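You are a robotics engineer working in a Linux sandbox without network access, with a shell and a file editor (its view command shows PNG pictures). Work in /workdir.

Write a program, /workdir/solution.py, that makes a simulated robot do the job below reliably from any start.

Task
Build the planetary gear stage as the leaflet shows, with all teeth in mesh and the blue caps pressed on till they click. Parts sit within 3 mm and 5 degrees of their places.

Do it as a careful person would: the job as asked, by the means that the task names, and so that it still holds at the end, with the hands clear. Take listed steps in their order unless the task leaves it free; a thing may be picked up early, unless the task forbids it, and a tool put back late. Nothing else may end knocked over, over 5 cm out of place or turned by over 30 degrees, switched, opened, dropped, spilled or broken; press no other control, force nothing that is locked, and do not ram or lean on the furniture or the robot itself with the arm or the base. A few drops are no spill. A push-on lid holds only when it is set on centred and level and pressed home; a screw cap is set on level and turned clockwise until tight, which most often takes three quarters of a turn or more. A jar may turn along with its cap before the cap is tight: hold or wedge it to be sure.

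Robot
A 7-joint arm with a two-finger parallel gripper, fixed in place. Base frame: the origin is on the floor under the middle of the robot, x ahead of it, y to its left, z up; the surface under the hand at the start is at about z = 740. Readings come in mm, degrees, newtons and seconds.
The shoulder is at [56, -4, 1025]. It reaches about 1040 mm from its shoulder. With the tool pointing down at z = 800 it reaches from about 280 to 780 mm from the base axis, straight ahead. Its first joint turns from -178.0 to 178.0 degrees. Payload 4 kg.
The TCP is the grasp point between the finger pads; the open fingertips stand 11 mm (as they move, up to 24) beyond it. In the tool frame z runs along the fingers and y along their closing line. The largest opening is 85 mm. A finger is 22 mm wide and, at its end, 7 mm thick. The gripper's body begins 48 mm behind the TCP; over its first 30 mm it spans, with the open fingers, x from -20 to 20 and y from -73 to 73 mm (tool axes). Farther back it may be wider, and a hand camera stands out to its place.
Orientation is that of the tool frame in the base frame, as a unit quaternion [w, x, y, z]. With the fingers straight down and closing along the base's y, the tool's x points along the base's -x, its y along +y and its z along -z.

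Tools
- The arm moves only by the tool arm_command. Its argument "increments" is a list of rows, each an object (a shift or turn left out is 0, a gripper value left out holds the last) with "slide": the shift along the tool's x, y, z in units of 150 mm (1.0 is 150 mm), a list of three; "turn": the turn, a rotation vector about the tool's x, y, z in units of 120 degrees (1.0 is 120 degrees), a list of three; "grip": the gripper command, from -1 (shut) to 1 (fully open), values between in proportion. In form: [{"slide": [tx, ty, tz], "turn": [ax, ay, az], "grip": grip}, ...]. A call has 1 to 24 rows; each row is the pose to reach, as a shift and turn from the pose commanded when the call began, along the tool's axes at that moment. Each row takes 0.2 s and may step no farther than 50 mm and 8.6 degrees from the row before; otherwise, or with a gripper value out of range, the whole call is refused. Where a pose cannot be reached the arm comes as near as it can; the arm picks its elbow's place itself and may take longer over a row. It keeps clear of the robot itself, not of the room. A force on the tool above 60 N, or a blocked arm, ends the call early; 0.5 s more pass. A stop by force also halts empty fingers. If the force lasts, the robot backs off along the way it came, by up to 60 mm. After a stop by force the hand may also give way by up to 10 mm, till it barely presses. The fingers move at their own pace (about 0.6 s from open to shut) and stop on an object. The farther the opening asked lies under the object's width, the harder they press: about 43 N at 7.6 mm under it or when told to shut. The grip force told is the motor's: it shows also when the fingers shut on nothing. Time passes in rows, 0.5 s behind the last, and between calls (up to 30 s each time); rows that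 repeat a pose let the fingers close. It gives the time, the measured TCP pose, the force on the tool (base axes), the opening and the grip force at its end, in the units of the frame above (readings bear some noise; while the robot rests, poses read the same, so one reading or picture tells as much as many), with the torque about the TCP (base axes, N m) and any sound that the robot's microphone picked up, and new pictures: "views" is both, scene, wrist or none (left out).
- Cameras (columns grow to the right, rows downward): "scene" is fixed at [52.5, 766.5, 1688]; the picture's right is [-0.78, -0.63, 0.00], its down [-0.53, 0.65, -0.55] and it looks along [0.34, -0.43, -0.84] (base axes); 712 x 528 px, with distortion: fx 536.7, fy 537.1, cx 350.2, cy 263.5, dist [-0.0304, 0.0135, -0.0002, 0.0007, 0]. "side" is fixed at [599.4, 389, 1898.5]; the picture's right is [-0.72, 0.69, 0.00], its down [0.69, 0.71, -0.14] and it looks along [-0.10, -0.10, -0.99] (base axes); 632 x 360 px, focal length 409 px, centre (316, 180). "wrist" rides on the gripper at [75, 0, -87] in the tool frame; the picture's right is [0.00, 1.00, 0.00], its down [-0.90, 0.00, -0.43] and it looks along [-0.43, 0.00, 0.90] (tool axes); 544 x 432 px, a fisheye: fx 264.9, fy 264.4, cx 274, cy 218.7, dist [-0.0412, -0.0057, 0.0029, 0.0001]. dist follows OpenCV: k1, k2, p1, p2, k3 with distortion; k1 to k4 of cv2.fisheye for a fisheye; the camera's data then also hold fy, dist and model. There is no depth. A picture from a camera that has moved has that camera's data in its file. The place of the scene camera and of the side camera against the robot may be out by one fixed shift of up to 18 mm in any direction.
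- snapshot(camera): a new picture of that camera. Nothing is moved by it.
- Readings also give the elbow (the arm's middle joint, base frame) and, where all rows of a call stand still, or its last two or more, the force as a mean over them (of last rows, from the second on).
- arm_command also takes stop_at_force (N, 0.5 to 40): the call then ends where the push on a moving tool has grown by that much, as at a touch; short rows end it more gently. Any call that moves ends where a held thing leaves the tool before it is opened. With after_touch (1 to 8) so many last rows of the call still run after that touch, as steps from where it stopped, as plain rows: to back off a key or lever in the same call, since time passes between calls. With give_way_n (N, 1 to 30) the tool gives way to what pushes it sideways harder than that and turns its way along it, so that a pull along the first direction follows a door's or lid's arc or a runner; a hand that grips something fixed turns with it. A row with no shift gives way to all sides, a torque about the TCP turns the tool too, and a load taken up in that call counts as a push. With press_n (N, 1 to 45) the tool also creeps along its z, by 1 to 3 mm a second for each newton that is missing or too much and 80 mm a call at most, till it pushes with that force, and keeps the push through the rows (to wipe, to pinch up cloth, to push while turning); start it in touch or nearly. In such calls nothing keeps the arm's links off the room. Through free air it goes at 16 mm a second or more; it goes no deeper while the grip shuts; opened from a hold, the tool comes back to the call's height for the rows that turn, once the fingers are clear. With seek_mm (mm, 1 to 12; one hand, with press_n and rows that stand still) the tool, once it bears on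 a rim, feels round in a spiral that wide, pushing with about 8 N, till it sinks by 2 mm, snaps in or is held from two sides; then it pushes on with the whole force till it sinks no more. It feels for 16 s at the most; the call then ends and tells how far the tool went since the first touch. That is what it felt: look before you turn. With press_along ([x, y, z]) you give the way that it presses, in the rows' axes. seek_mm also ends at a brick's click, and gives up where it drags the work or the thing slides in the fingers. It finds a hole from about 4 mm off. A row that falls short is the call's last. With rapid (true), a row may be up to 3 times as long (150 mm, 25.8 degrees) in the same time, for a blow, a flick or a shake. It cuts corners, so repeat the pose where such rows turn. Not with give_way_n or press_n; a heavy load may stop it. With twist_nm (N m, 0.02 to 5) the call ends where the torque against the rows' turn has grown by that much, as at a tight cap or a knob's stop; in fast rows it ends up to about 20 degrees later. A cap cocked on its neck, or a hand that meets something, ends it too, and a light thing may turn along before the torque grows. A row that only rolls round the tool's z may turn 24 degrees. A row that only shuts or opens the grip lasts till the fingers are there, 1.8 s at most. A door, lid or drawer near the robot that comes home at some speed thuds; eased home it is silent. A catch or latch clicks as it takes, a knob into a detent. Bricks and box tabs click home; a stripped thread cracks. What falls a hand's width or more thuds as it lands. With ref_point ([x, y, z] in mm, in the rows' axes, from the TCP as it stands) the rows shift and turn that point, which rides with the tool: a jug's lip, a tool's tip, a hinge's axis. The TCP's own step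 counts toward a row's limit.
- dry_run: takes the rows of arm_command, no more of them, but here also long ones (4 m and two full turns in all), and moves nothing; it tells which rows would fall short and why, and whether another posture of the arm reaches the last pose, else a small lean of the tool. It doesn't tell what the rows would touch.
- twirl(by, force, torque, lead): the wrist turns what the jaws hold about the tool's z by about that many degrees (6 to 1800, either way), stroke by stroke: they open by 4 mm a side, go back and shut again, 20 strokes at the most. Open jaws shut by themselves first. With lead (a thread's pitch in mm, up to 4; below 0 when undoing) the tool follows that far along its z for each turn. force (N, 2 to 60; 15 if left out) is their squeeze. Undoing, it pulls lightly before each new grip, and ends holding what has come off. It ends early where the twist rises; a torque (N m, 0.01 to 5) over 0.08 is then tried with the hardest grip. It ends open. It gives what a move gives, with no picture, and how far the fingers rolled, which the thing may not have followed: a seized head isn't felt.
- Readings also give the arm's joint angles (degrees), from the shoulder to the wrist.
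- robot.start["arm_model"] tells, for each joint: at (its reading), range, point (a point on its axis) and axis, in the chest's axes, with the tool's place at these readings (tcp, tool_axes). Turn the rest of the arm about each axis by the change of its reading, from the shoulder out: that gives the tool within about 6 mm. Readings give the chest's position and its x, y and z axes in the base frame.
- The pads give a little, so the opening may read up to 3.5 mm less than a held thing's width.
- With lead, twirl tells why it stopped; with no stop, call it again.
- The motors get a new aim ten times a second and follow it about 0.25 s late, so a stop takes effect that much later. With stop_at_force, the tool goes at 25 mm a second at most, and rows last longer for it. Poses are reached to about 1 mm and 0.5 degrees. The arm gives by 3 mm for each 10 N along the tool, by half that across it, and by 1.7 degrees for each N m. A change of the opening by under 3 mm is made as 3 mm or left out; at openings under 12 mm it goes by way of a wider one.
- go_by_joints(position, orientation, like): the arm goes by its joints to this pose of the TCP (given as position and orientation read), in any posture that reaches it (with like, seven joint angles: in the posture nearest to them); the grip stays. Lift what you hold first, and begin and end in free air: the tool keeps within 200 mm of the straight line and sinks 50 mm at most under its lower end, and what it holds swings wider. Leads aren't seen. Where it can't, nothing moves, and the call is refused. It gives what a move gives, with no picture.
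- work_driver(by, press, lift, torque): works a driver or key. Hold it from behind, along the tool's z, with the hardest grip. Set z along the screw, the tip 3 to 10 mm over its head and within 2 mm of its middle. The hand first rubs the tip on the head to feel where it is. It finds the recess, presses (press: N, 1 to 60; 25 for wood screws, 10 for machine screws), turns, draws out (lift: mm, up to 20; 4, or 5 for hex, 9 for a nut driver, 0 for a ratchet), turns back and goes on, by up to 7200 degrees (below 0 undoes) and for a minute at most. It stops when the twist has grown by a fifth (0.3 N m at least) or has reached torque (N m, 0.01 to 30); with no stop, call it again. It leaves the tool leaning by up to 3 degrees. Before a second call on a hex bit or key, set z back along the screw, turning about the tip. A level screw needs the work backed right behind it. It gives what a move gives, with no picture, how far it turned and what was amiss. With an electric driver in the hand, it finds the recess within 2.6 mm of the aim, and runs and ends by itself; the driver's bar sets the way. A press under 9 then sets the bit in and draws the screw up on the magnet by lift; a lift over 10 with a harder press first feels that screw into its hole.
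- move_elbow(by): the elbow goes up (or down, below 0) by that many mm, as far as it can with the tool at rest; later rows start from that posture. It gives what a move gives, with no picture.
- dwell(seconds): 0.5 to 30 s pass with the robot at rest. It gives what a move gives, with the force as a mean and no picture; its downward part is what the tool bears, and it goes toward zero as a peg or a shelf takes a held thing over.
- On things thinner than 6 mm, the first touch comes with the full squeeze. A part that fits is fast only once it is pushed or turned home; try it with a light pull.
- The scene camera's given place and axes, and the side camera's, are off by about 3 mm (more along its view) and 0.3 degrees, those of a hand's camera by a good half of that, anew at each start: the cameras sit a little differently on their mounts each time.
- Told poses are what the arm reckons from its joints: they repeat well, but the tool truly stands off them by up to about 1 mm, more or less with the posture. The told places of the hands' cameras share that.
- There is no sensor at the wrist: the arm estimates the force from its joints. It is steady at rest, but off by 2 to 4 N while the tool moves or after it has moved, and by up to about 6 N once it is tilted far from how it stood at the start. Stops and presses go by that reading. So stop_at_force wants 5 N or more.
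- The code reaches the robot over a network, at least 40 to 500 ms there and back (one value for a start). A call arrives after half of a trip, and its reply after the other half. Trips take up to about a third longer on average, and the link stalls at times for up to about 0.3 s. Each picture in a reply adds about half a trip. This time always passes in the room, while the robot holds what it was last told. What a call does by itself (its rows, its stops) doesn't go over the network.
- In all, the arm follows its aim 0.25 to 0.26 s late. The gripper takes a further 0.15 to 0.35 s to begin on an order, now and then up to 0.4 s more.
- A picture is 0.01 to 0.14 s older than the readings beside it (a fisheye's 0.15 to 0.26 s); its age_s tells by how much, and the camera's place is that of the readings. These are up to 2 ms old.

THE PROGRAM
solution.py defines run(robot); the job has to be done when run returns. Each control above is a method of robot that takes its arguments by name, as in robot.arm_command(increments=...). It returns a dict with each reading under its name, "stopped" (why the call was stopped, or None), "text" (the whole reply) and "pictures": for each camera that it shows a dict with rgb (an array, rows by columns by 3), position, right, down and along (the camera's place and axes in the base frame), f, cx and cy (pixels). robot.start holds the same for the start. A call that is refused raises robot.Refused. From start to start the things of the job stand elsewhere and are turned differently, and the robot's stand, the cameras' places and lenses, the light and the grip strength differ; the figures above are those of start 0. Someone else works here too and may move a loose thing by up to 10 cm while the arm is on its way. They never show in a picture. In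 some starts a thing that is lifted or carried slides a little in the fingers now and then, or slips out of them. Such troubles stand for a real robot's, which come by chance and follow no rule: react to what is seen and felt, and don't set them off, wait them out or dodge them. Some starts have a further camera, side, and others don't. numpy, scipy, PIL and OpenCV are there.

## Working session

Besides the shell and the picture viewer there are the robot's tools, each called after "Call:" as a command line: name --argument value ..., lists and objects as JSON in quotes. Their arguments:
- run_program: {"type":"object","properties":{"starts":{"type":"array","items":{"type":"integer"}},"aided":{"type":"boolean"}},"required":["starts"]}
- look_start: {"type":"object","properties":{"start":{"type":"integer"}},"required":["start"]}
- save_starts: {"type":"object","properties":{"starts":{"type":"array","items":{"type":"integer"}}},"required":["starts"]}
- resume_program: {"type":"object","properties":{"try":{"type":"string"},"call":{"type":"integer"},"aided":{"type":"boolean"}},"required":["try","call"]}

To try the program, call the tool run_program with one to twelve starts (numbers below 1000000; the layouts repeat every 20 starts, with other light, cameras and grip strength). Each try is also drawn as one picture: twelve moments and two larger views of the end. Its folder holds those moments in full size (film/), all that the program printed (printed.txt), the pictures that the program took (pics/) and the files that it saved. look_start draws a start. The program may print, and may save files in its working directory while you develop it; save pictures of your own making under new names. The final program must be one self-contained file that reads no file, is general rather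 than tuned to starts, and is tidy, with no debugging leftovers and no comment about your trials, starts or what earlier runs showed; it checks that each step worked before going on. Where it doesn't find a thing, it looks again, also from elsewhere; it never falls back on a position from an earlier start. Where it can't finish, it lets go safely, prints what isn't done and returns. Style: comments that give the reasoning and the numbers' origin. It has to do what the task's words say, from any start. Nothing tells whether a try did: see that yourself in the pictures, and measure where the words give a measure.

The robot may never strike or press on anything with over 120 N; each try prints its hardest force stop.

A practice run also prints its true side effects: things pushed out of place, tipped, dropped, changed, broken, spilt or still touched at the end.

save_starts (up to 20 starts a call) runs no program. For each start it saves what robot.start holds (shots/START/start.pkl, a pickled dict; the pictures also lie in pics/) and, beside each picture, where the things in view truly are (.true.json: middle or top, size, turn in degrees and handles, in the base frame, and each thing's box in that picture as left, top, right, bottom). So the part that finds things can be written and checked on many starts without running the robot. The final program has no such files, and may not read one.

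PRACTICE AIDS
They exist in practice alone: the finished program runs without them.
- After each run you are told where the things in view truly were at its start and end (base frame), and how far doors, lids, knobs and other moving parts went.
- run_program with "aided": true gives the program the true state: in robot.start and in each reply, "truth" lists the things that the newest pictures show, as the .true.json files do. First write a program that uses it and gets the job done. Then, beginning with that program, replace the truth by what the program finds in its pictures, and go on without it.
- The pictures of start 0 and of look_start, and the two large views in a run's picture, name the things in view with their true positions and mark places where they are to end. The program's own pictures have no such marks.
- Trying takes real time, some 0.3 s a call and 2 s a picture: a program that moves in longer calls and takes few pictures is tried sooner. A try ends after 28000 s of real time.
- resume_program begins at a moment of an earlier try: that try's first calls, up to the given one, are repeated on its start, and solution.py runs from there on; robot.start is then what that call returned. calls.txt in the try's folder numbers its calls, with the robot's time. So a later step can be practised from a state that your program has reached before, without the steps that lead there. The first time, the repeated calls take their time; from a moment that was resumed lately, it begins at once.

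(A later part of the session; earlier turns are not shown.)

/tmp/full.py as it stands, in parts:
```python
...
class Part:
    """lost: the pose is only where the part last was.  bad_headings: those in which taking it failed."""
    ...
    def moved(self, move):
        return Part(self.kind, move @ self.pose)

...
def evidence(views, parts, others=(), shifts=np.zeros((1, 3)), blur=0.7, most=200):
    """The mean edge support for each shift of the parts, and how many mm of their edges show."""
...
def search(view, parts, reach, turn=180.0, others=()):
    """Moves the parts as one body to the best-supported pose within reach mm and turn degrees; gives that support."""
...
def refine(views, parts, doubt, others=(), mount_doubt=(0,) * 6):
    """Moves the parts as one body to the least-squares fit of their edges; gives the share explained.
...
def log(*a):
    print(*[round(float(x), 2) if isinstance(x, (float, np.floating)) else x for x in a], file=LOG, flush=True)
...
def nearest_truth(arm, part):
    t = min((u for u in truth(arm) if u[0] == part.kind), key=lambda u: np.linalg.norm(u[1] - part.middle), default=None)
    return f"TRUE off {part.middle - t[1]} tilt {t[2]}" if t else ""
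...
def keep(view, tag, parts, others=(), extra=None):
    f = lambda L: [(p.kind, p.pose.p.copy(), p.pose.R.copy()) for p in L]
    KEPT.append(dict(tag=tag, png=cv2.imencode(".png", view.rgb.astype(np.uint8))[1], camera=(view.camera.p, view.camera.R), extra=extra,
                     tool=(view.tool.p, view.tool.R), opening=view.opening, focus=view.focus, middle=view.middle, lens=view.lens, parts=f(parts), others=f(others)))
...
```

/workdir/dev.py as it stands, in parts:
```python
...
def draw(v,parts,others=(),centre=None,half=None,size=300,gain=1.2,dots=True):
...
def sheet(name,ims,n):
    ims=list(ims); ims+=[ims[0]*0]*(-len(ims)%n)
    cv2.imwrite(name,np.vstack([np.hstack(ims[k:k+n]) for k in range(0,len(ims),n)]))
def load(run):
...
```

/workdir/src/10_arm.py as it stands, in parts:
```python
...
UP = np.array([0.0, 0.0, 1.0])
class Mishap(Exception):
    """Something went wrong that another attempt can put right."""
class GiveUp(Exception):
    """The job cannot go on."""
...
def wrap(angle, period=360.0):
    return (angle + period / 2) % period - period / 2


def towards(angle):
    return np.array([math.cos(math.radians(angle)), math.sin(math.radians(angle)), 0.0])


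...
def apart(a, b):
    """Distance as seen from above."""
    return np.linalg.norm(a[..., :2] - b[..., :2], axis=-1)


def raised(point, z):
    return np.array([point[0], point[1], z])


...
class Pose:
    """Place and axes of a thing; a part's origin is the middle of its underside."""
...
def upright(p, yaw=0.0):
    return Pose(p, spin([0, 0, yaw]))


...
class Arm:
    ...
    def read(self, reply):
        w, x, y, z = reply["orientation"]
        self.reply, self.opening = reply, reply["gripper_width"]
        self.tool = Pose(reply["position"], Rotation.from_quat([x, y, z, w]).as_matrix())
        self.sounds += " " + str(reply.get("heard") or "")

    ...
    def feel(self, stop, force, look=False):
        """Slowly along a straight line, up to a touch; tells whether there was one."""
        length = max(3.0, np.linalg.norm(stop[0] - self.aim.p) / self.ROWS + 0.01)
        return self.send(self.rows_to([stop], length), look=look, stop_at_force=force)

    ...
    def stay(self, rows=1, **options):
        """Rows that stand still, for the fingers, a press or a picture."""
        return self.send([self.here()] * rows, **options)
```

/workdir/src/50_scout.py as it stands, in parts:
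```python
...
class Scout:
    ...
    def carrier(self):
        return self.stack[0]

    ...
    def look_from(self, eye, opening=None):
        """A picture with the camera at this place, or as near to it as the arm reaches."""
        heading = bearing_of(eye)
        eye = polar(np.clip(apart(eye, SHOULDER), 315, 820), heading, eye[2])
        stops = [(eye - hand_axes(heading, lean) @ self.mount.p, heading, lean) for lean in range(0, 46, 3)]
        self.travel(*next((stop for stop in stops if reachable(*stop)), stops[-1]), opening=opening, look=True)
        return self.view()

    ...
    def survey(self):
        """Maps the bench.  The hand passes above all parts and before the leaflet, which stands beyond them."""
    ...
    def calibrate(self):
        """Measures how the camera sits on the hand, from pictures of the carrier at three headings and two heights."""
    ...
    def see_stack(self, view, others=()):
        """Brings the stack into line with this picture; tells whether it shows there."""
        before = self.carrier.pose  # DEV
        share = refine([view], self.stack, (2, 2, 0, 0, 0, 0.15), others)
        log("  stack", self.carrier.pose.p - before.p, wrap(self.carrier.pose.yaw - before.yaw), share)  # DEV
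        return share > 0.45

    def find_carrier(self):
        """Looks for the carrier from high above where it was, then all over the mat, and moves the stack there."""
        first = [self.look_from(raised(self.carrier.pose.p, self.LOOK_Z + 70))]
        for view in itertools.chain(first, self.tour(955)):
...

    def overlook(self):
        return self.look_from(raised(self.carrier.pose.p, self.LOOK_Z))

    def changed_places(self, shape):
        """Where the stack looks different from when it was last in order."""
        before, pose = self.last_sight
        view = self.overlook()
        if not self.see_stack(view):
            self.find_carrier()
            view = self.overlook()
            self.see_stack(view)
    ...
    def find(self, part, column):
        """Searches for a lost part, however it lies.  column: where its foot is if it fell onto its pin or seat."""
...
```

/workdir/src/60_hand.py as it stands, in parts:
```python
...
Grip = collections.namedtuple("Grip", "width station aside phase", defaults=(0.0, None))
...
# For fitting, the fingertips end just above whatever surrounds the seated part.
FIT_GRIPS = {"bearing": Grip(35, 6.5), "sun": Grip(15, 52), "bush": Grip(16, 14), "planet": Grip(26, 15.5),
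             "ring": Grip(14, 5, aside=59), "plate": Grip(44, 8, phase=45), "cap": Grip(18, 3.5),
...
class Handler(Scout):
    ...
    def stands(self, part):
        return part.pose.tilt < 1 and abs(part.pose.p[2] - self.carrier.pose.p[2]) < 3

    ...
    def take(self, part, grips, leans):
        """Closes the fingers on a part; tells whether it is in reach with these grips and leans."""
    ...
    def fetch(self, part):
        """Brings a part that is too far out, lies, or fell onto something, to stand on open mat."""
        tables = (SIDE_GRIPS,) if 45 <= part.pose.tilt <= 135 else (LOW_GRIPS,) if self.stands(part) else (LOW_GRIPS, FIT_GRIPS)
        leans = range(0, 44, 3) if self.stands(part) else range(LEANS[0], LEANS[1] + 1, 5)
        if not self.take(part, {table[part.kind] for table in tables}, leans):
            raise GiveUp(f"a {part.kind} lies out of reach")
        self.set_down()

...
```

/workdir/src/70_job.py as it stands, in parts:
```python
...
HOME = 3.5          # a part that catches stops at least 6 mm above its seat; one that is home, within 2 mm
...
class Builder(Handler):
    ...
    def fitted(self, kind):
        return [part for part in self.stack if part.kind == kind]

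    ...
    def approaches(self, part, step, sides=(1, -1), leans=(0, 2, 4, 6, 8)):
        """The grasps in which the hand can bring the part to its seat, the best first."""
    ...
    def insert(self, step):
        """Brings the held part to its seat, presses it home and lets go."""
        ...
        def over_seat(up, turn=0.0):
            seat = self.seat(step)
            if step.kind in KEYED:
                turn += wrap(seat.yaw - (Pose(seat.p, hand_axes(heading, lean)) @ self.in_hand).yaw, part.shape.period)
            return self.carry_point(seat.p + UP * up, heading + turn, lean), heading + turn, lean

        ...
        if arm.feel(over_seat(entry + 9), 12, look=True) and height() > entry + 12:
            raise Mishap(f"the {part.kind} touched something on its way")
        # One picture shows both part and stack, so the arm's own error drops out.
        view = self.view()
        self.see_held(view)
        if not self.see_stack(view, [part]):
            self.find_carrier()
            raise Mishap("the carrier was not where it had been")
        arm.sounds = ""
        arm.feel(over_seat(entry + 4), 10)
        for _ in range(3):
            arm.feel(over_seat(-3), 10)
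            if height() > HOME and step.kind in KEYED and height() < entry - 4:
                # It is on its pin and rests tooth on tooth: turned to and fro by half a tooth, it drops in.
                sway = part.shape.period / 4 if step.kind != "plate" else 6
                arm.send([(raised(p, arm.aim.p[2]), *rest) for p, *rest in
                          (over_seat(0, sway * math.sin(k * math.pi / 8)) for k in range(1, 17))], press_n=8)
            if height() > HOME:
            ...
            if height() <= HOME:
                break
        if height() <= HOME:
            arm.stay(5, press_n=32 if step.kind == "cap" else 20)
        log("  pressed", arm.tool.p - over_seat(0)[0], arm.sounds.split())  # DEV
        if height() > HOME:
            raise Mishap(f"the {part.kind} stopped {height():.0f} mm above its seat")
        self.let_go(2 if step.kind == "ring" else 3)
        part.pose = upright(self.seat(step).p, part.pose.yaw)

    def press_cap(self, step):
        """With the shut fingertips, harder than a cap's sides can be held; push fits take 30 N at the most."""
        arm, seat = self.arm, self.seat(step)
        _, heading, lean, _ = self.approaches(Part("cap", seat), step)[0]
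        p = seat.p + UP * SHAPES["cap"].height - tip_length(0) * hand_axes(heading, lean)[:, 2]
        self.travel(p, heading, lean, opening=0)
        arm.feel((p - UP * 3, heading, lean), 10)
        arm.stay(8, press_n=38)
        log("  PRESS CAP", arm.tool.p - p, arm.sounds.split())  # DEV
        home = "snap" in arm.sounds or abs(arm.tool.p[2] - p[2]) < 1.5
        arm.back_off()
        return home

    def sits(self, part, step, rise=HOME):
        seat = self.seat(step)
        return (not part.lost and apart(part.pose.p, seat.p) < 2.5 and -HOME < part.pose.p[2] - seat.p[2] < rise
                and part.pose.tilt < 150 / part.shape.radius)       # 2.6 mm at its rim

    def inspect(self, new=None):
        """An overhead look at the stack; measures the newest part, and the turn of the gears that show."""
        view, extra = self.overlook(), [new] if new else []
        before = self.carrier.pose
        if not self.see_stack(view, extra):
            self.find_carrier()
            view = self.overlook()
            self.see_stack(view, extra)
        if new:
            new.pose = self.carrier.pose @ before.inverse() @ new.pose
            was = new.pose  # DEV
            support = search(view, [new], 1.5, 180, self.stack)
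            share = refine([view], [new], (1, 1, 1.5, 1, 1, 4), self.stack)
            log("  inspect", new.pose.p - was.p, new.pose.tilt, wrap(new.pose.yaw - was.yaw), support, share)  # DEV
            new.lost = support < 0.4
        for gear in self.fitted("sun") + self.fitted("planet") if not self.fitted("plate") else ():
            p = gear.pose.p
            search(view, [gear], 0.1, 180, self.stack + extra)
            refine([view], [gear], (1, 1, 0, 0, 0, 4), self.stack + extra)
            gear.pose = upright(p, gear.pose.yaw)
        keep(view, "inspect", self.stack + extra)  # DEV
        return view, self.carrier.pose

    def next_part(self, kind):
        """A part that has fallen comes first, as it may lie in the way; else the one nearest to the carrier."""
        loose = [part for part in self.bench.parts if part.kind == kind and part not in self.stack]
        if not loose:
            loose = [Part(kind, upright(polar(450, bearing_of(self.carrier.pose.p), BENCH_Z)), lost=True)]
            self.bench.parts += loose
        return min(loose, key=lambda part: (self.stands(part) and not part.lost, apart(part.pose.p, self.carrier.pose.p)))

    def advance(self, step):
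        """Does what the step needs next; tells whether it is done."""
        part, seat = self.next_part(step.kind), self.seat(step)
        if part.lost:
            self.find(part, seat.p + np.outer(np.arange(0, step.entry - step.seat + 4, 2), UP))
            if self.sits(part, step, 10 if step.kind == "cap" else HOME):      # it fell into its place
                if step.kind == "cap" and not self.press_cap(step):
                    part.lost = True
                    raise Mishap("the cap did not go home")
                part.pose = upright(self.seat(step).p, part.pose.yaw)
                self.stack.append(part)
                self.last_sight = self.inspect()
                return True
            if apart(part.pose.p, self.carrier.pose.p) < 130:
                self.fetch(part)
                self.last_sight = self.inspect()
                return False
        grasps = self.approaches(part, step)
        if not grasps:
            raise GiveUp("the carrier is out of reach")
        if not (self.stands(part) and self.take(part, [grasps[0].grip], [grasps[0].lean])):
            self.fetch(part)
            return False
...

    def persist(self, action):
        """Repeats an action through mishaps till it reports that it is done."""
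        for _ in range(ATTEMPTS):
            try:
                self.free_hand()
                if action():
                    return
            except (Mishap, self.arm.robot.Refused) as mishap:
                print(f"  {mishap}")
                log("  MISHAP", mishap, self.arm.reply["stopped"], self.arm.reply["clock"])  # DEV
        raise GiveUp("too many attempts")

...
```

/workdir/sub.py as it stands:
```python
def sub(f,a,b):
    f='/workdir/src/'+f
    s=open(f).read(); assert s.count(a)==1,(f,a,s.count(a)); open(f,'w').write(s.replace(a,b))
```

```bash
cd /workdir; grep -v -E "^  grasp|^  see|^    call  " runs/017_start11/log.txt | cut -c1-190; cat dev.py; ls; ls runs/017_start11
```

```text
detect 10 bearing:1.00 bush:0.99 bush:0.98 bearing:0.98 star:0.98 plate:0.95 hub:0.95 bush:0.93 cap:0.90 planet:0.90 sun:0.89 bush:0.87 planet:0.86 planet:0.84 planet:0.83 carrier:0.82 cap:0
  carrier [-0.44  0.57  0.  ] 0.85
calib 0.86 [ 1.79 -0.3 ] [ 74.81   0.66 -85.44] [-0.01  0.08  0.04] [488.47 306.99 740.67] -33.54
  stack [ 0.35 -0.44 -0.  ] 0.03 0.94
== bearing None 105.3
  MISHAP the fingers did not get the bearing None 116.9
  in hand [ 0.09  0.04 29.74] 34.8 31.7
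  held [-0.48  0.11  0.67] [-0.   -0.   -0.01] 0 0 0.88 0.84 [ 0.88  0.86  0.47 -0.15 -0.05  0.    0.01 -0.01] TRUE off [ 0.24 -0.29  0.7 ] tilt 0
  stack [-0.43  0.37  0.  ] 0.01 0.83
    call pres20 [0.65 0.2  1.79] [-5.4 -3.7 19.7]  
  pressed [ 0.65  0.2  -1.21] []
  stack [ 0.85 -0.46 -0.  ] -0.01 0.95
  inspect [ 0.04  0.37 -1.94] 0.01 0.01 0.79 0.94
== sun None 146.0
  in hand [ 0.28  0.1  76.18] 14.4 31.4
  held [-0.35  0.11  0.05] [-0.   -0.    0.09] 0 0 0.75 0.78 [0.75 0.7  0.36 0.06 0.   0.15 0.24 0.22] TRUE off [-0.03  0.46  0.87] tilt 0
  stack [-0.71  0.5   0.  ] 0.04 0.85
    call pres20 [2.02 0.63 1.45] [-4.2 -2.  15.1]  
  pressed [ 2.02  0.63 -1.55] []
  stack [ 0.25 -0.17 -0.  ] 0.0 0.9
  inspect [-0.46  0.16 -0.92] 0.27 0.54 0.76 0.83
== bush 0 172.7
  in hand [ 0.15  0.37 38.07] 16.0 31.4
  held [-0.39  0.07  0.53] [-0. -0.  0.] 0 0 0.8 0.75 [ 0.8   0.77 -0.08 -0.3  -0.28 -0.31 -0.26 -0.15] TRUE off [0.34 0.38 0.45] tilt 0
  stack [-0.4   0.17  0.  ] 0.03 0.79
    call pres20 [ 0.68  0.08 -1.34] [-5.3 -0.8 15.1]  
  pressed [ 0.68  0.08 -4.34] []
  stack [ 0.22 -0.31 -0.  ] -0.05 0.84
  inspect [ 1.13 -1.01 -0.31] 0.6 0.0 0.49 0.44
== bush 1 202.1
  in hand [-0.48  0.23 38.45] 15.6 31.7
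  held [-1.04 -0.01  0.29] [-0. -0.  0.] 0 0 0.81 0.81 [ 0.81  0.48 -0.38 -0.32 -0.33 -0.33 -0.19 -0.2 ] TRUE off [-0.7  -0.64 -0.39] tilt 0
  stack [-0.56  0.32  0.  ] 0.03 0.74
    call pres20 [ 1.03  1.06 -3.01] [-4.3 -2.7 16.1]  
  pressed [ 1.03  1.06 -6.01] []
  stack [ 0.86 -0.28 -0.  ] -0.02 0.81
  inspect [-0.46  0.71 -0.51] 0.47 -0.01 0.54 0.42
== bush 2 228.8
  in hand [-0.2  -0.47 38.66] 16.0 31.4
  held [-0.58  0.15  0.42] [ 0. -0. -0.] 0 0 0.76 0.72 [ 0.76  0.67 -0.08 -0.27 -0.27 -0.27 -0.22 -0.16] TRUE off [ 1.16 -0.13  0.26] tilt 0
  stack [-0.67  0.21  0.  ] 0.06 0.74
    call pres20 [ 0.31  0.12 -3.23] [-2.4 -2.2 14.6]  
  pressed [ 0.31  0.12 -6.23] []
  stack [ 0.52 -0.21 -0.  ] -0.01 0.75
  inspect [-3.    1.56  0.36] 0.75 0.03 0.45 0.41
  MISHAP the bush is not seen in its seat None 264.0
  stack [-0.38 -0.13 -0.  ] 0.04 0.73
    finalist [459.46 325.67 776.37] 2 0.61 562.0
    finalist [460.75 325.49 766.11] 168 0.45 276.0
    finalist [459.46 325.85 776.96] 2 0.6 562.0
    finalist [459.46 325.84 776.97] 2 0.6 560.0
    finalist [458.05 326.33 774.38] 160 0.29 400.0
    finalist [452.84 323.76 763.72] 90 0.18 368.0
    finalist [456.57 331.72 767.43] 103 0.27 400.0
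    finalist [457.88 331.06 770.03] 139 0.22 442.0
  FIND bush [464.36 321.9  785.67] 18.82 -> [459.46 325.67 776.37] 2 0.61 TRUE off [ 0.46 -0.33  1.37] tilt 0
  stack [ 0.44 -0.51 -0.  ] -0.06 0.69
== bush 3 296.1
  in hand [-5.35 -0.19 33.94] 15.6 32.2
  SET DOWN bush [590.73 167.34 774.35] turn 0 lean 15 True
    call stop6 [0.57 0.26 4.95] [-0.6 -0.7  0.3] row 18: the force on the tool changed 
  in hand [-0.5  -0.02 37.9 ] 15.6 31.6
  held [-0.39  0.09  0.23] [-0.   -0.   -0.01] 0 0 0.61 0.68 [ 0.61  0.49 -0.1  -0.24 -0.26 -0.29 -0.32 -0.26] TRUE off [ 0.17 -0.21  0.93] tilt 0
  stack [-0.05  0.89  0.  ] -0.02 0.74
    call pres20 [ 1.06  0.85 -1.77] [-5.5 -0.6 16. ]  
  pressed [ 1.06  0.85 -4.77] []
  stack [-0.11 -0.48 -0.  ] -0.0 0.71
  inspect [ 0.16 -0.5  -0.4 ] 0.63 -0.0 0.44 0.49
== planet 0 359.6
  in hand [ 0.3   0.22 39.29] 25.2 31.6
  held [ 0.41  0.09 -0.16] [-0.   -0.    1.25] 0 0 0.71 0.72 [ 0.71  0.69  0.47 -0.01 -0.22 -0.15 -0.18 -0.25] TRUE off [ 0.37 -0.11  2.27] tilt 0
  stack [-0.24  0.6   0.  ] 0.05 0.61
    call pres20 [1.09 0.13 0.74] [-5.7 -2.6 18.4]  
  pressed [ 1.09  0.13 -2.26] []
  stack [ 0.43 -0.42 -0.  ] 0.07 0.67
  inspect [-0.38  0.22 -0.11] 0.55 -1.24 0.61 0.74
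== planet 1 391.1
  in hand [-0.11 -0.05 39.76] 25.2 31.8
  held [ 0.23  0.16 -0.32] [-0.   -0.   -0.58] 0 0 0.68 0.78 [ 0.68  0.62  0.3  -0.07 -0.24 -0.21 -0.26 -0.29] TRUE off [0.75 0.94 1.45] tilt 0
  stack [-0.67  0.57  0.  ] 0.02 0.79
    call pres20 [1.1  1.85 0.27] [-5.6 -1.9 15.6]  
  pressed [ 1.1   1.85 -2.73] []
  stack [ 0.48 -0.34 -0.  ] -0.04 0.68
  inspect [0.12 0.39 0.38] 0.13 -1.96 0.67 0.75
== planet 2 421.8
  in hand [ 0.01 -0.52 38.95] 25.2 32.0
  held [ 0.55  0.04 -0.65] [0.   0.   0.32] 0 0 0.78 0.78 [ 0.78  0.74  0.49  0.01 -0.13 -0.15 -0.17 -0.24] TRUE off [-0.35  0.32  1.2 ] tilt 1
  stack [-0.42  0.28  0.  ] -0.02 0.64
    call pres20 [0.32 0.67 1.08] [-3.9 -2.2 19.1]  
  pressed [ 0.32  0.67 -1.92] []
  stack [ 0.6  -0.34 -0.  ] -0.01 0.7
  inspect [ 0.03  0.63 -0.86] 0.49 -2.31 0.67 0.78
== planet 3 458.5
  in hand [-1.14 -0.45 25.64] 44.0 31.3
  SET DOWN planet [198.48 624.66 766.34] turn -0 lean 3 True
    call stop6 [-0.28  0.54  4.06] [-1.7  1.6 -2. ] row 18: the force on the tool changed 
  in hand [ 0.18  0.41 39.47] 25.6 31.9
  held [ 0.42  0.14 -0.08] [ 0.    0.   -0.09] 0 0 0.72 0.74 [ 0.72  0.7   0.51  0.14 -0.08 -0.18 -0.14 -0.17] TRUE off [-0.77 -0.87  0.91] tilt 0
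  stack [-0.32  0.06  0.  ] -0.12 0.7
    call pres20 [1.21 1.07 0.66] [-3.8 -2.7 18.6]  
  pressed [ 1.21  1.07 -2.34] []
  stack [0.66 0.17 0.  ] 0.07 0.64
  inspect [-0.09  0.08 -1.14] 0.23 -5.48 0.54 0.64
== ring None 526.2
  in hand [ -1.53 -58.35  28.52] 12.8 31.9
  held [-0.96  0.7   3.55] [-2.81  0.06 -1.67] 2 1.5 0.69 0.76 [0.49 0.43 0.3  0.69 0.26 0.36 0.64 0.17] TRUE off [0.25 0.33 0.14] tilt 3
  stack [-0.33  0.3   0.  ] -0.0 0.68
    call stop10 [ 0.3 -0.4  5.4] [-1.2  1.1 -3.6] row 16: the force on the tool changed 
    call pres20 [ 0.2  0.  -0.6] [-6.6 -2.6 14.3]  
  pressed [ 0.5 -0.4  1.8] []
  stack [ 0.17 -0.75  0.  ] 0.01 0.63
  inspect [1.41 0.2  2.48] 2.26 0.41 0.47 0.52
== plate None 559.0
  in hand [-0.55 -0.62 28.97] 44.0 32.1
  held [ 0.45  0.26 -0.29] [ 0.    0.   -0.13] 0 0 0.83 0.77 [ 0.83  0.72  0.33  0.14  0.01 -0.09 -0.08 -0.12] TRUE off [0.24 0.24 0.42] tilt 0
  stack [-0.11  0.45  0.  ] 0.03 0.59
    call pres20 [ 0.46 -0.01  0.76] [-6.2 -4.1 20. ]  
  pressed [ 0.46 -0.01 -2.24] []
  stack [ 0.45 -0.12  0.  ] 0.07 0.6
  inspect [-0.26 -0.47  0.2 ] 0.15 1.71 0.79 0.83
== cap 0 591.5
  in hand [-0.83  0.12 26.59] 17.6 32.1
  SET DOWN cap [638.94 155.13 766.46] turn 0 lean 3 True
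    call stop6 [0.66 0.27 5.34] [-0.1  0.7 -0.3] row 18: the force on the tool changed 
  in hand [ 0.2   0.23 27.82] 17.6 31.6
  held [-0.49  0.03  0.25] [-0. -0.  0.] 0 0 0.49 0.74 [ 0.49  0.46  0.29  0.02  0.    0.01  0.   -0.01] 
  stack [-0.26 -0.09  0.  ] 0.08 0.58
    call pres32 [-0.09  0.1  -1.89] [-10.5  -3.6  32. ]  snap
  pressed [-0.09  0.1  -4.89] ['snap']
  stack [ 0.07 -0.49  0.  ] -0.07 0.62
  inspect [ 0.15 -0.26 -1.24] 0.34 -0.0 0.77 0.73
== cap 1 648.0
  in hand [ 0.08  0.15 27.18] 18.0 32.2
  held [-0.42  0.11  0.33] [-0.  0.  0.] 0 0 0.48 0.67 [ 0.48  0.46  0.27 -0.06 -0.07 -0.09 -0.1  -0.12] 
  stack [-0.41  0.95  0.  ] -0.07 0.67
    call pres32 [ 0.6   1.05 -1.35] [-9.7 -4.6 29.8]  snap
  pressed [ 0.6   1.05 -4.35] ['snap']
  stack [ 0.55 -0.62  0.  ] 0.07 0.63
  inspect [ 0.09  0.44 -1.23] 0.36 -0.0 0.76 0.78
== cap 2 675.8
  in hand [ 0.23  0.15 27.15] 17.6 31.3
  held [-0.11  0.03  0.4 ] [-0.  0. -0.] 0 0 0.46 0.62 [ 0.46  0.44  0.34  0.14  0.01 -0.   -0.01 -0.03] 
  stack [-0.31  0.1   0.  ] 0.03 0.53
    call pres32 [-0.   -0.01 -1.22] [-7.9 -5.4 30.9]  snap
  pressed [-0.   -0.01 -4.22] ['snap']
  stack [ 0.43 -0.25  0.  ] 0.06 0.6
  inspect [-0.61  0.54 -1.27] 0.33 0.0 0.79 0.75
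== cap 3 710.8
  in hand [-0.16 -0.11 26.99] 17.6 31.3
  held [ 0.31  0.14 -0.16] [0. 0. 0.] 0 0 0.36 0.51 [0.36 0.35 0.34 0.2  0.07 0.08 0.07 0.04] 
  stack [-0.48  0.36  0.  ] 0.06 0.49
    call stop10 [ 0.04 -0.15  4.64] [-1.4 -1.2  1. ] row 6: the force on the tool changed  
    call pres32 [ 0.   1.1 -5.5] [-9.  -2.5 32.5]  snap
  pressed [ 0.04  0.95 -3.86] ['snap']
  stack [ 0.54 -0.45  0.  ] -0.1 0.62
  inspect [-0.61 -0.12 -1.3 ] 0.24 0.0 0.78 0.72
== bearing None 747.3
  in hand [ 0.1   0.23 29.34] 34.8 32.0
  held [-0.22  0.1  -0.05] [-0.   -0.    0.02] 0 0 0.99 0.94 [ 0.99  0.97  0.43 -0.29 -0.14 -0.1  -0.06 -0.08] TRUE off [0.02 0.09 0.61] tilt 0
  stack [-0.29  0.69 -0.  ] 0.05 0.66
    call pres20 [-0.47  0.15  1.39] [-5.2 -3.8 19.5]  
  pressed [-0.47  0.15 -1.61] []
  stack [ 0.16 -0.29  0.  ] -0.08 0.6
  inspect [-0.25  0.25 -0.84] 0.12 0.02 0.61 0.81
== hub None 775.9
  in hand [-0.42  0.12 28.74] 40.0 31.9
  held [0.04 0.29 0.24] [-0.    0.    0.33] 0 0 0.61 0.57 [ 0.61  0.54  0.28 -0.02 -0.13 -0.21 -0.25 -0.31] TRUE off [0.52 0.07 0.62] tilt 0
  stack [ 0.07  0.37 -0.  ] 0.04 0.66
    call pres20 [ 1.59  0.62 -4.81] [-2.8 -2.8 14.6]  
  pressed [ 1.59  0.62 -7.81] []
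  stack [ 0.18 -0.48  0.  ] -0.14 0.63
  inspect [ 0.08  0.1  -1.17] 0.6 0.83 0.68 0.69
== star None 805.6
  in hand [-0.45  0.12 26.72] 39.6 31.3
  held [-0.63  0.11  0.76] [-0.   -0.   -0.09] 0 0 0.82 0.83 [ 0.82  0.81  0.54  0.15 -0.09 -0.13 -0.21 -0.17] TRUE off [-0.77 -0.05  0.27] tilt 0
  stack [-0.29  0.48 -0.  ] 0.04 0.61
    call pres20 [ 1.21  0.51 -1.79] [-3.2  0.2 14.1]  
  pressed [ 1.21  0.51 -4.79] []
  stack [ 0.3  -0.44  0.  ] -0.01 0.63
  inspect [ 0.69  0.49 -0.28] 0.09 0.13 0.96 0.91
cpu 170.28
import glob, pickle, json, sys, time, os
def log(*a): print(*[round(x,2) if isinstance(x,float) else x for x in a])
def keep(*a,**k): pass
def trace(*a): pass
def truth(*a): return []
def nearest_truth(*a): return ""
LIMIT=19
for f in sorted(glob.glob('/workdir/src/[0-%s]*.py'%os.environ.get('UPTO','8'))):
    exec(compile(open(f).read(),f,'exec'))
np.set_printoptions(precision=2,suppress=True,linewidth=200)
NAMES={'planet carrier':'carrier','sealed bearing':'bearing','sun gear':'sun','bronze planet bush':'bush','planet gear':'planet','ring gear':'ring','carrier plate':'plate','coupling hub':'hub','red coupling star':'star','blue pin cap':'cap'}
def draw(v,parts,others=(),centre=None,half=None,size=300,gain=1.2,dots=True):
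    sh,pose=parts[0].shape,parts[0].pose
    X=pose.place(np.array([0,0,sh.height/2])) if centre is None else np.array(centre,float)
    half=half or max(sh.radius*1.25,sh.height*0.55); uv=v.project(X); s=half*265/np.linalg.norm(X-v.camera.p); k=2*s/size
    im=cv2.warpAffine(np.ascontiguousarray(v.rgb[...,::-1]),np.array([[k,0,uv[0]-s],[0,k,uv[1]-s]]),(size,size),flags=cv2.INTER_CUBIC|cv2.WARP_INVERSE_MAP)
    im=np.clip(im*gain,0,255).astype(np.uint8)
    for it in parts if dots else []:
        o=Outline(v,it,[*parts,*others])
        if len(o.points)<2: continue
        gap,tr=o.misfit(1.0)
        for q,g,t in zip((o.pixels-(uv-s))/k,gap,tr):
            cv2.circle(im,(int(round(q[0]*8)),int(round(q[1]*8))),9,(0,255,0) if t>0.3 and abs(g)<0.8 else (0,0,255),-1,cv2.LINE_AA,3)
    return im
def sheet(name,ims,n):
    ims=list(ims); ims+=[ims[0]*0]*(-len(ims)%n)
    cv2.imwrite(name,np.vstack([np.hstack(ims[k:k+n]) for k in range(0,len(ims),n)]))
def load(run):
    out=[]
    for k in pickle.load(open(glob.glob(f'/workdir/runs/{run}/kept.pkl')[0],'rb')):
        pic=dict(rgb=cv2.imdecode(k['png'],1),f=k['focus'][0],fy=k['focus'][1],cx=k['middle'][0],cy=k['middle'][1],dist=k['lens'])
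        tool=Pose(*k['tool'])
        v=View(pic,tool,k['opening'],tool.inverse()@Pose(*k['camera']))
        v.tag=k['tag']; v.parts=[Part(a,Pose(b,c)) for a,b,c in k['parts']]; v.others=[Part(a,Pose(b,c)) for a,b,c in k['others']]; v.extra=k.get('extra')
        out.append(v)
    return out
G.pkl
__pycache__
arm0.py
close.pkl
data
dev.py
e1.py
e2.py
e3.py
e4.py
ev.py
geo.py
lg.py
meas.py
n1.py
n2.py
n3.py
n4.py
n5.py
n6.py
n7.py
n8.py
n9.py
o1.py
o2.py
o3.py
p.py
pics
pr
probes
q1.py
q2.py
runs
sheet.py
shots
solution.py
src
src_v1
start0
sub.py
t1.py
v
calls.txt
film
film.png
kept.pkl
log.txt
pics
printed.txt
solution.py
```

```bash
cd /workdir; sed -n 5,22p runs/017_start11/log.txt | cut -c1-190; sed -n 1,60p runs/017_start11/calls.txt | cut -c1-250 | tail -32; grep -c . runs/017_start11/calls.txt; cat lg.py
```

```text
== bearing None 105.3
  grasp bearing range 665 tilt 0 room 33.5 turn 0 lean 0 (35, 6.5)
  see [1.91 0.41 0.67] -0.03 0.92 0.86
  grasp bearing range 667 tilt 0 room 34.6 turn 0 lean 0 (35, 6.5)
  see [-0.32  0.47  0.83] -0.0 1.0 0.88
  MISHAP the fingers did not get the bearing None 116.9
  grasp bearing range 667 tilt 0 room 37.1 turn -30 lean 0 (35, 6.5)
  see [-2.03  4.48 -0.83] -0.01 0.93 0.93
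  grasp bearing range 668 tilt 0 room 36.7 turn -30 lean 0 (35, 6.5)
  see [-0.14  0.06  0.69] 0.01 1.0 0.95
  in hand [ 0.09  0.04 29.74] 34.8 31.7
  held [-0.48  0.11  0.67] [-0.   -0.   -0.01] 0 0 0.88 0.84 [ 0.88  0.86  0.47 -0.15 -0.05  0.    0.01 -0.01] TRUE off [ 0.24 -0.29  0.7 ] tilt 0
  stack [-0.43  0.37  0.  ] 0.01 0.83
    call pres20 [0.65 0.2  1.79] [-5.4 -3.7 19.7]  
  pressed [ 0.65  0.2  -1.21] []
    call  [ -0.7   -0.9  -11.95] [-0.9  0.2 -1.6] row 2: the held thing left the tool;  
  stack [ 0.85 -0.46 -0.  ] -0.01 0.95
  inspect [ 0.04  0.37 -1.94] 0.01 0.01 0.79 0.94
29 123.9 s arm_command
30 125.6 s arm_command
31 127.3 s arm_command
32 129.7 s arm_command
33 134.9 s arm_command
34 136.3 s arm_command
35 138.0 s arm_command
36 139.7 s arm_command
37 141.7 s arm_command
38 142.6 s arm_command
39 143.7 s arm_command
40 146.0 s arm_command
41 148.9 s arm_command
42 150.9 s arm_command
43 152.1 s arm_command
44 155.2 s arm_command
45 156.5 s arm_command
46 159.0 s arm_command
47 162.3 s arm_command
48 163.9 s arm_command
49 165.8 s arm_command
50 167.5 s arm_command
51 169.3 s arm_command
52 170.3 s arm_command
53 172.7 s arm_command
54 175.6 s arm_command
55 177.6 s arm_command
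56 178.8 s arm_command
57 181.6 s arm_command
58 182.8 s arm_command
59 186.9 s arm_command
60 188.2 s arm_command
328
import sys,re
t=open(sys.argv[1]).read()
t=t.replace("stopped in row","@").replace("the force on the tool changed by as much as was asked; the commanded pose now lies on the row's line, as far along as the tool got","touch").replace("; the commanded pose is now the measured one","").replace(" None","")
t=re.sub(r' +',' ',t).replace('[ ','[').replace(' ]',']')
keep=sys.argv[2] if len(sys.argv)>2 else '.'
out=''
for l in t.split('\n'):
    if l.startswith('=='): out+='\n'+l[3:]
    elif re.search(keep,l): out+=' |'+l.rstrip()
print(out)
```

```bash
cd /workdir; export OMP_NUM_THREADS=1 OPENBLAS_NUM_THREADS=1; cat > r1.py <<'E'
from dev import *
ims=[]
for run in ('017_start7','017_start11'):
    V=[v for v in load(run) if v.tag=='inspect']
    for v in V:
        p=v.parts[-1]
        if p.kind in('bush','ring'):
            ims.append(draw(v,[p],v.parts,size=300))
sheet('v/insp.png',ims,5)
print(len(ims))
E
python r1.py
```

```text
12
```

View /workdir/v/insp.png

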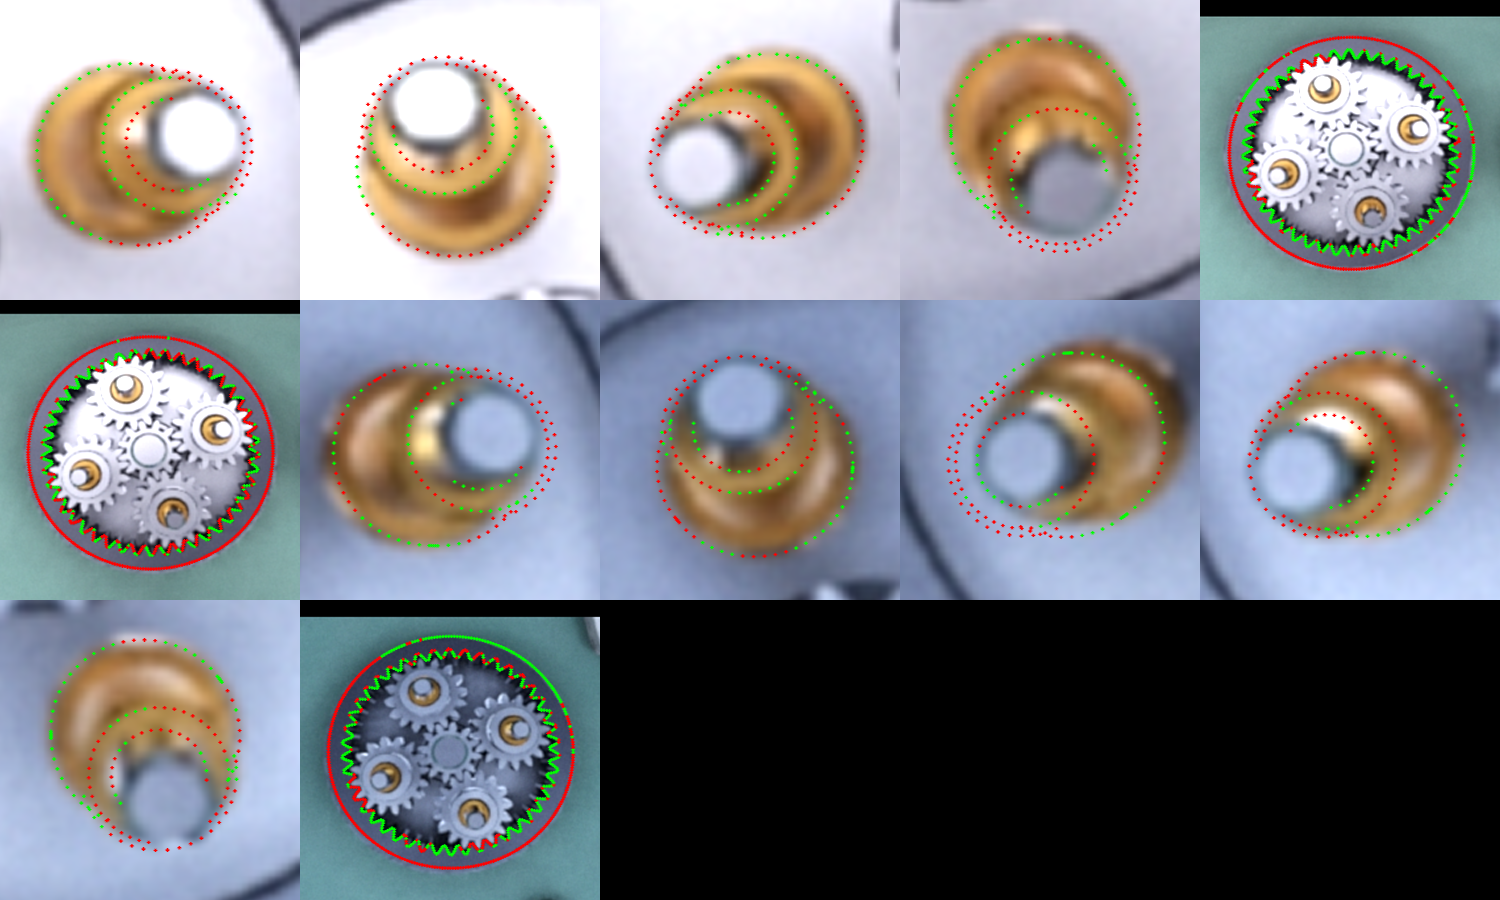

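```bash
cd /workdir; sed -n 1,30p runs/017_start11/calls.txt | cut -c1-250; ls runs/017_start11/pics | head -40 | tr '\n' ' '; ls probes; cat sub.py
```

```text
1 8.1 s go_by_joints
2 10.0 s arm_command
3 13.2 s arm_command
4 16.9 s arm_command
5 20.1 s arm_command
6 24.2 s arm_command
7 27.3 s arm_command
8 30.7 s arm_command
9 33.7 s arm_command
10 36.6 s arm_command
11 39.5 s arm_command
12 73.8 s arm_command
13 76.7 s arm_command
14 82.4 s arm_command
15 84.7 s arm_command
16 90.5 s arm_command
17 96.3 s arm_command
18 98.7 s arm_command
19 105.3 s arm_command
20 108.4 s arm_command
21 110.3 s arm_command
22 111.7 s arm_command
23 113.4 s arm_command
24 115.1 s arm_command
25 116.9 s arm_command
26 118.2 s arm_command
27 120.1 s arm_command
28 122.5 s arm_command
29 123.9 s arm_command
30 125.6 s arm_command
000_scene.json 000_scene.png 000_side.json 000_side.png 000_wrist.json 000_wrist.png 003_wrist.json 003_wrist.png 004_wrist.json 004_wrist.png 006_wrist.json 006_wrist.png 007_wrist.json 007_wrist.png 009_wrist.json 009_wrist.png 010_wrist.json 010_wrist.png 012_wrist.json 012_wrist.png 013_wrist.json 013_wrist.png 015_wrist.json 015_wrist.png 016_wrist.json 016_wrist.png 018_wrist.json 018_wrist.png 020_wrist.json 020_wrist.png 021_wrist.json 021_wrist.png 023_wrist.json 023_wrist.png 024_wrist.json 024_wrist.png 026_wrist.json 026_wrist.png 028_wrist.json 028_wrist.png carry.py
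lean.py
def sub(f,a,b):
    f='/workdir/src/'+f
    s=open(f).read(); assert s.count(a)==1,(f,a,s.count(a)); open(f,'w').write(s.replace(a,b))
```

```bash
cd /workdir; cp solution.py /tmp/keep_solution.py; cat > solution.py <<'E'
def run(robot):
    s=robot.start
    print(s["text"][:900])
    for k in range(3):
        r=robot.dwell(seconds=0.5); print(r["gripper_width"], r["gripper_force"], r["position"])
E
```

```text
(no output)
```

Call:
resume_program --try "017_start11" --call 24

```text
start 11: the program ran to its end; ended at 119 s after 3 calls; force stops 0; side effects: gear bearing is still touched; picture: runs/018_start11/film.png
truly, at the start (base frame, mm): planet carrier middle [488.0, 307.0, 773.0], turned 147.0 degrees; sealed bearing middle [433.0, 178.0, 745.0], turned -8.0 degrees; sealed bearing middle [609.0, 378.0, 745.0], turned 67.0 degrees; sun gear middle [527.0, 109.0, 778.0], turned -5.0 degrees; bronze planet bush middle [595.0, 191.0, 755.0], turned -49.0 degrees; planet gear middle [251.0, 493.0, 752.0], turned 114.0 degrees; bronze planet bush middle [840.0, 64.0, 755.0], turned -14.0 degrees; planet gear middle [333.0, 429.0, 752.0], turned -15.0 degrees; bronze planet bush middle [381.0, 234.0, 755.0], turned 43.0 degrees; planet gear middle [319.0, 597.0, 752.0], turned 174.0 degrees; bronze planet bush middle [749.0, 81.0, 755.0], turned -82.0 degrees; planet gear middle [218.0, 707.0, 752.0], turned -172.0 degrees; ring gear middle [414.0, 518.0, 748.0], turned -44.0 degrees; carrier plate middle [269.0, 334.0, 749.0], turned -151.0 degrees; coupling hub middle [564.0, 473.0, 754.0], turned -134.0 degrees; red coupling star middle [727.0, 180.0, 746.0], turned 24.0 degrees
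truly, at the end (base frame, mm): planet carrier middle [488.0, 307.0, 773.0], turned 147.0 degrees; sealed bearing middle [433.0, 178.0, 745.0], turned -8.0 degrees; sealed bearing middle [607.0, 383.0, 745.0], turned 70.0 degrees; sun gear middle [527.0, 109.0, 778.0], turned -5.0 degrees; bronze planet bush middle [595.0, 191.0, 755.0], turned -49.0 degrees; planet gear middle [251.0, 493.0, 752.0], turned 114.0 degrees; bronze planet bush middle [840.0, 64.0, 755.0], turned -14.0 degrees; planet gear middle [333.0, 429.0, 752.0], turned -15.0 degrees; bronze planet bush middle [381.0, 234.0, 755.0], turned 43.0 degrees; planet gear middle [319.0, 597.0, 752.0], turned 174.0 degrees; bronze planet bush middle [749.0, 81.0, 755.0], turned -82.0 degrees; planet gear middle [218.0, 707.0, 752.0], turned -172.0 degrees; ring gear middle [414.0, 518.0, 748.0], turned -44.0 degrees; carrier plate middle [269.0, 334.0, 749.0], turned -151.0 degrees; coupling hub middle [564.0, 473.0, 754.0], turned -134.0 degrees; red coupling star middle [727.0, 180.0, 746.0], turned 24.0 degrees
clock: 115.1
position: [610.6, 378.2, 774.5]
orientation: [-0.001, 0.955, 0.296, 0.002]
force: [-0.2, -0.5, 3.0]
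mean force: [-0.09, -0.31, 2.05]
wrist_torque: [-0.19, -0.07, -0.12]
gripper_width: 0.0
gripper_force: 22.1
joint angles: [33.9, 64.2, -1.2, 49.1, 1.2, 66.6, -0.5]
elbow: [377.0, 206.8, 1208.0]
joints allow a turn about the tool's z of: [190.0, -190.0]
chest position: [-0.1, -0.1, 1024.9]
chest axes: [[1.0, 0.0, 0.0001], [0.0, 1.0, 0.0001], [-0.0001, -0.0001, 1.0]]
0.0 22.0 [610.6, 378.2, 774.5]
0.0 22.5 [610.6, 378.2, 774.5]
0.0 22.2 [610.6, 378.2, 774.5]
```

```bash
cd /workdir; cp /tmp/keep_solution.py solution.py; export OMP_NUM_THREADS=1 OPENBLAS_NUM_THREADS=1; cat > r2.py <<'E'
from dev import *
rng=np.random.default_rng(0)
for run in ('017_start7','017_start11'):
    V=[v for v in load(run) if v.tag=='held']
    for v in V[::2]:
        out=[]
        for d in (0,2,4,7,15,60):
            mv=Pose(d*towards(rng.uniform(0,360)))
            st=[p.moved(mv) for p in v.others]
            sh=refine([v],st,(2,2,0,0,0,0.15),v.parts)
            ev=evidence([v],st,v.parts)[0][0]
            out.append(f"{sh:.2f}/{ev:.2f}({apart(st[0].pose.p,v.others[0].pose.p):.1f})")
        print(v.parts[0].kind, *out)
E
python r2.py
```

```text
bearing 0.74/0.85(0.1) 0.76/0.85(0.2) 0.17/0.32(3.4) 0.15/0.17(6.7) 0.08/-0.02(14.9) 0.07/0.04(59.8)
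bush 0.85/0.84(0.6) 0.84/0.83(0.5) 0.18/0.65(1.8) 0.15/0.24(6.0) 0.09/0.06(15.9) 0.05/0.06(59.1)
bush 0.76/0.77(0.6) 0.77/0.77(0.5) 0.23/0.63(1.6) 0.12/0.14(7.3) 0.14/0.13(16.1) 0.06/0.01(59.9)
planet 0.67/0.67(0.5) 0.68/0.68(0.6) 0.22/0.44(2.2) 0.11/0.04(6.8) 0.09/-0.02(14.9) 0.04/-0.04(60.5)
planet 0.69/0.74(0.8) 0.69/0.73(0.8) 0.17/0.15(3.1) 0.18/0.10(6.5) 0.08/-0.06(14.4) 0.04/-0.04(60.7)
ring 0.71/0.74(0.6) 0.70/0.74(0.7) 0.15/-0.04(3.4) 0.20/0.01(6.7) 0.16/-0.01(14.4) 0.11/-0.02(60.5)
cap 0.63/0.64(0.1) 0.63/0.64(0.1) 0.17/0.05(3.9) 0.18/0.15(7.4) 0.12/0.02(14.9) 0.08/-0.01(59.5)
cap 0.58/0.59(0.7) 0.54/0.60(1.0) 0.23/0.21(3.4) 0.17/0.14(6.7) 0.08/0.00(14.8) 0.04/0.01(60.2)
bearing 0.68/0.67(0.6) 0.66/0.67(0.5) 0.12/0.03(4.1) 0.08/0.02(7.2) 0.09/0.02(15.0) 0.05/-0.03(59.4)
star 0.57/0.53(0.4) 0.56/0.53(0.5) 0.15/0.20(3.4) 0.12/0.03(6.9) 0.07/0.02(14.6) 0.04/-0.03(60.3)
bearing 0.83/0.83(0.6) 0.83/0.83(0.6) 0.18/0.39(2.8) 0.12/0.13(6.7) 0.08/0.06(15.0) 0.06/0.09(59.7)
bush 0.79/0.82(0.4) 0.79/0.82(0.4) 0.77/0.83(0.6) 0.13/0.20(6.4) 0.11/0.07(14.9) 0.05/0.01(59.7)
bush 0.74/0.70(0.7) 0.71/0.71(0.5) 0.31/0.62(1.6) 0.24/0.30(5.2) 0.08/-0.01(14.9) 0.03/-0.04(59.1)
planet 0.62/0.67(0.6) 0.63/0.67(0.9) 0.18/0.35(2.4) 0.19/0.20(5.7) 0.10/0.01(13.2) 0.04/0.02(60.1)
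planet 0.64/0.64(0.5) 0.64/0.64(0.5) 0.17/0.27(3.3) 0.17/0.16(6.5) 0.09/-0.02(16.4) 0.07/-0.04(59.9)
ring 0.68/0.64(0.4) 0.68/0.64(0.4) 0.18/-0.03(4.0) 0.19/-0.05(6.9) 0.14/-0.10(14.6) 0.06/-0.05(60.4)
cap 0.58/0.62(0.3) 0.53/0.62(0.1) 0.20/0.08(3.7) 0.13/0.09(7.0) 0.12/0.05(15.4) 0.08/-0.00(60.4)
cap 0.53/0.58(0.3) 0.50/0.56(0.2) 0.19/0.20(3.1) 0.14/0.07(7.1) 0.13/0.04(14.8) 0.14/0.08(59.4)
bearing 0.66/0.65(0.7) 0.58/0.63(0.6) 0.20/0.17(3.4) 0.18/0.21(7.7) 0.06/-0.03(15.4) 0.04/-0.03(59.5)
star 0.61/0.57(0.6) 0.60/0.56(0.6) 0.16/0.12(3.6) 0.14/0.19(7.6) 0.09/0.03(14.7) 0.05/-0.03(60.1)
```

```bash
cd /workdir; cat > e5.py <<'E'
from sub import sub
sub('60_hand.py','FIT_GRIPS = {"bearing": Grip(35, 6.5)','FIT_GRIPS = {"bearing": Grip(35, 5)')
sub('50_scout.py','''        share = refine([view], self.stack, (2, 2, 0, 0, 0, 0.15), others)
        log("  stack", self.carrier.pose.p - before.p, wrap(self.carrier.pose.yaw - before.yaw), share)  # DEV
        return share > 0.45
''','''        share = refine([view], self.stack, (2, 2, 0, 0, 0, 0.15), others)
        if share < 0.4:         # pushed by more than the 2.5 mm that the fit takes in
            search(view, self.stack, 8, 8, others)
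            share = refine([view], self.stack, (2, 2, 0, 0, 0, 1), others)
        log("  stack", self.carrier.pose.p - before.p, wrap(self.carrier.pose.yaw - before.yaw), share)  # DEV
        return share > 0.35     # the true pose explains half of the edges or more, a wrong one a fifth
''')
sub('50_scout.py','''    def overlook(self):
        return self.look_from(raised(self.carrier.pose.p, self.LOOK_Z))

''','''    def overlook(self):
        """An overhead picture of the stack, wherever that stands by now."""
        for _ in range(3):
            view = self.look_from(raised(self.carrier.pose.p, self.LOOK_Z))
            if self.see_stack(view):
                return view
            self.find_carrier()
        raise Mishap("the stack does not look as it should")

''')
sub('50_scout.py','''        view = self.overlook()
        if not self.see_stack(view):
            self.find_carrier()
            view = self.overlook()
            self.see_stack(view)
        cells''','''        view = self.overlook()
        cells''')
s=open('src/70_job.py').read()
a=s.index('    def sits(self'); b=s.index('    def next_part(')
s=s[:a]+'''    def sits(self, part, step, rise=HOME):
        seat = self.seat(step)
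        return (not part.lost and apart(part.pose.p, seat.p) < 2.5 and -HOME < part.pose.p[2] - seat.p[2] < rise
                and part.pose.tilt < 200 / part.shape.radius)       # 3.5 mm at its rim

    def see_seated(self, part, step):
        """Measures the height of the part just released: one that caught may have slid in the fingers instead."""
        self.arm.stay(look=True)
        view = self.view()          # from 25 degrees off the vertical, so that heights show
        self.see_stack(view, [part])
        guesses = [Part(part.kind, upright(self.seat(step).p + UP * rise, part.pose.yaw)) for rise in range(0, 17, 2)]
        play = 0.3 + part.shape.radius / 100
        supports = [search(view, [guess], play, 180, self.stack) - 0.02 * k for k, guess in enumerate(guesses)]
        part.pose, part.lost = guesses[np.argmax(supports)].pose, max(supports) < 0.3
        log("  seated", np.array(supports), wrap(part.pose.yaw - self.seat(step).yaw, part.shape.period or 1e-6), nearest_truth(self.arm, part))  # DEV
        keep(view, "seated", [part], self.stack)  # DEV

    def inspect(self):
        """An overhead look at the stack as it should be, for later comparison and for the turn of its gears."""
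        view = self.overlook()
        for gear in self.fitted("hub") if self.fitted("plate") else self.fitted("sun") + self.fitted("planet"):
            p = gear.pose.p
            search(view, [gear], 0.1, 180, self.stack)
            refine([view], [gear], (1, 1, 0, 0, 0, 4), self.stack)
            gear.pose = upright(p, gear.pose.yaw)
        keep(view, "inspect", self.stack)  # DEV
        self.last_sight = view, self.carrier.pose

'''+s[b:]
a=s.index('    def advance(self'); b=s.index('    def persist(')
s=s[:a]+'''    def accept(self, part, step):
        """Adds a part that is seen in its seat to the stack; a cap must have clicked as well."""
        if step.kind == "cap" and "snap" not in self.arm.sounds and not self.press_cap(step):
            part.lost = True
            raise Mishap("the cap did not click")
        part.pose = upright(self.seat(step).p, part.pose.yaw)
        self.stack.append(part)
        return True

    def advance(self, step):
        """Does what the step needs next; tells whether it is done."""
        part = self.next_part(step.kind)
        most_rise = 10 if step.kind == "cap" else HOME      # a cap that rests on its pin can still be pressed on
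        if part.lost:
            self.find(part, self.seat(step).p + np.outer(np.arange(0, step.entry - step.seat + 4, 2), UP))
            if self.sits(part, step, most_rise):
                return self.accept(part, step)
            if apart(part.pose.p, self.carrier.pose.p) < 130:
                return self.fetch(part)
        self.inspect()
        grasps = self.approaches(part, step)
        if not grasps:
            raise GiveUp("the carrier is out of reach")
        if not (self.stands(part) and self.take(part, [grasps[0].grip], [grasps[0].lean])):
            return self.fetch(part)
        self.insert(step)
        self.see_seated(part, step)
        if not self.sits(part, step, most_rise):
            part.lost = True
            raise Mishap(f"the {part.kind} is not seen in its seat")
        return self.accept(part, step)

    def prepare(self):
        if not self.stack:
            self.survey()
        self.calibrate()
        self.inspect()
        return True

'''+s[b:]
open('src/70_job.py','w').write(s)
sub('70_job.py','''        part.pose = upright(self.seat(step).p, part.pose.yaw)

    def press_cap''','''
    def press_cap''')
sub('70_job.py','''        arm.sounds = ""
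        arm.feel(over_seat(entry + 4), 10)''','''        arm.feel(over_seat(entry + 4), 10)''')
sub('70_job.py','''        self.stack.append(part)
        return True

    def advance''','''        self.stack.append(part)
        self.arm.sounds = ""
        return True

    def advance''')
E
python e5.py; grep -n "sounds" src/*.py
```

```text
src/10_arm.py:171:        self.sounds = ""
src/10_arm.py:179:        self.sounds += " " + str(reply.get("heard") or "")
src/70_job.py:126:        log("  pressed", arm.tool.p - over_seat(0)[0], arm.sounds.split())  # DEV
src/70_job.py:139:        log("  PRESS CAP", arm.tool.p - p, arm.sounds.split())  # DEV
src/70_job.py:140:        home = "snap" in arm.sounds or abs(arm.tool.p[2] - p[2]) < 1.5
src/70_job.py:182:        if step.kind == "cap" and "snap" not in self.arm.sounds and not self.press_cap(step):
src/70_job.py:187:        self.arm.sounds = ""
```

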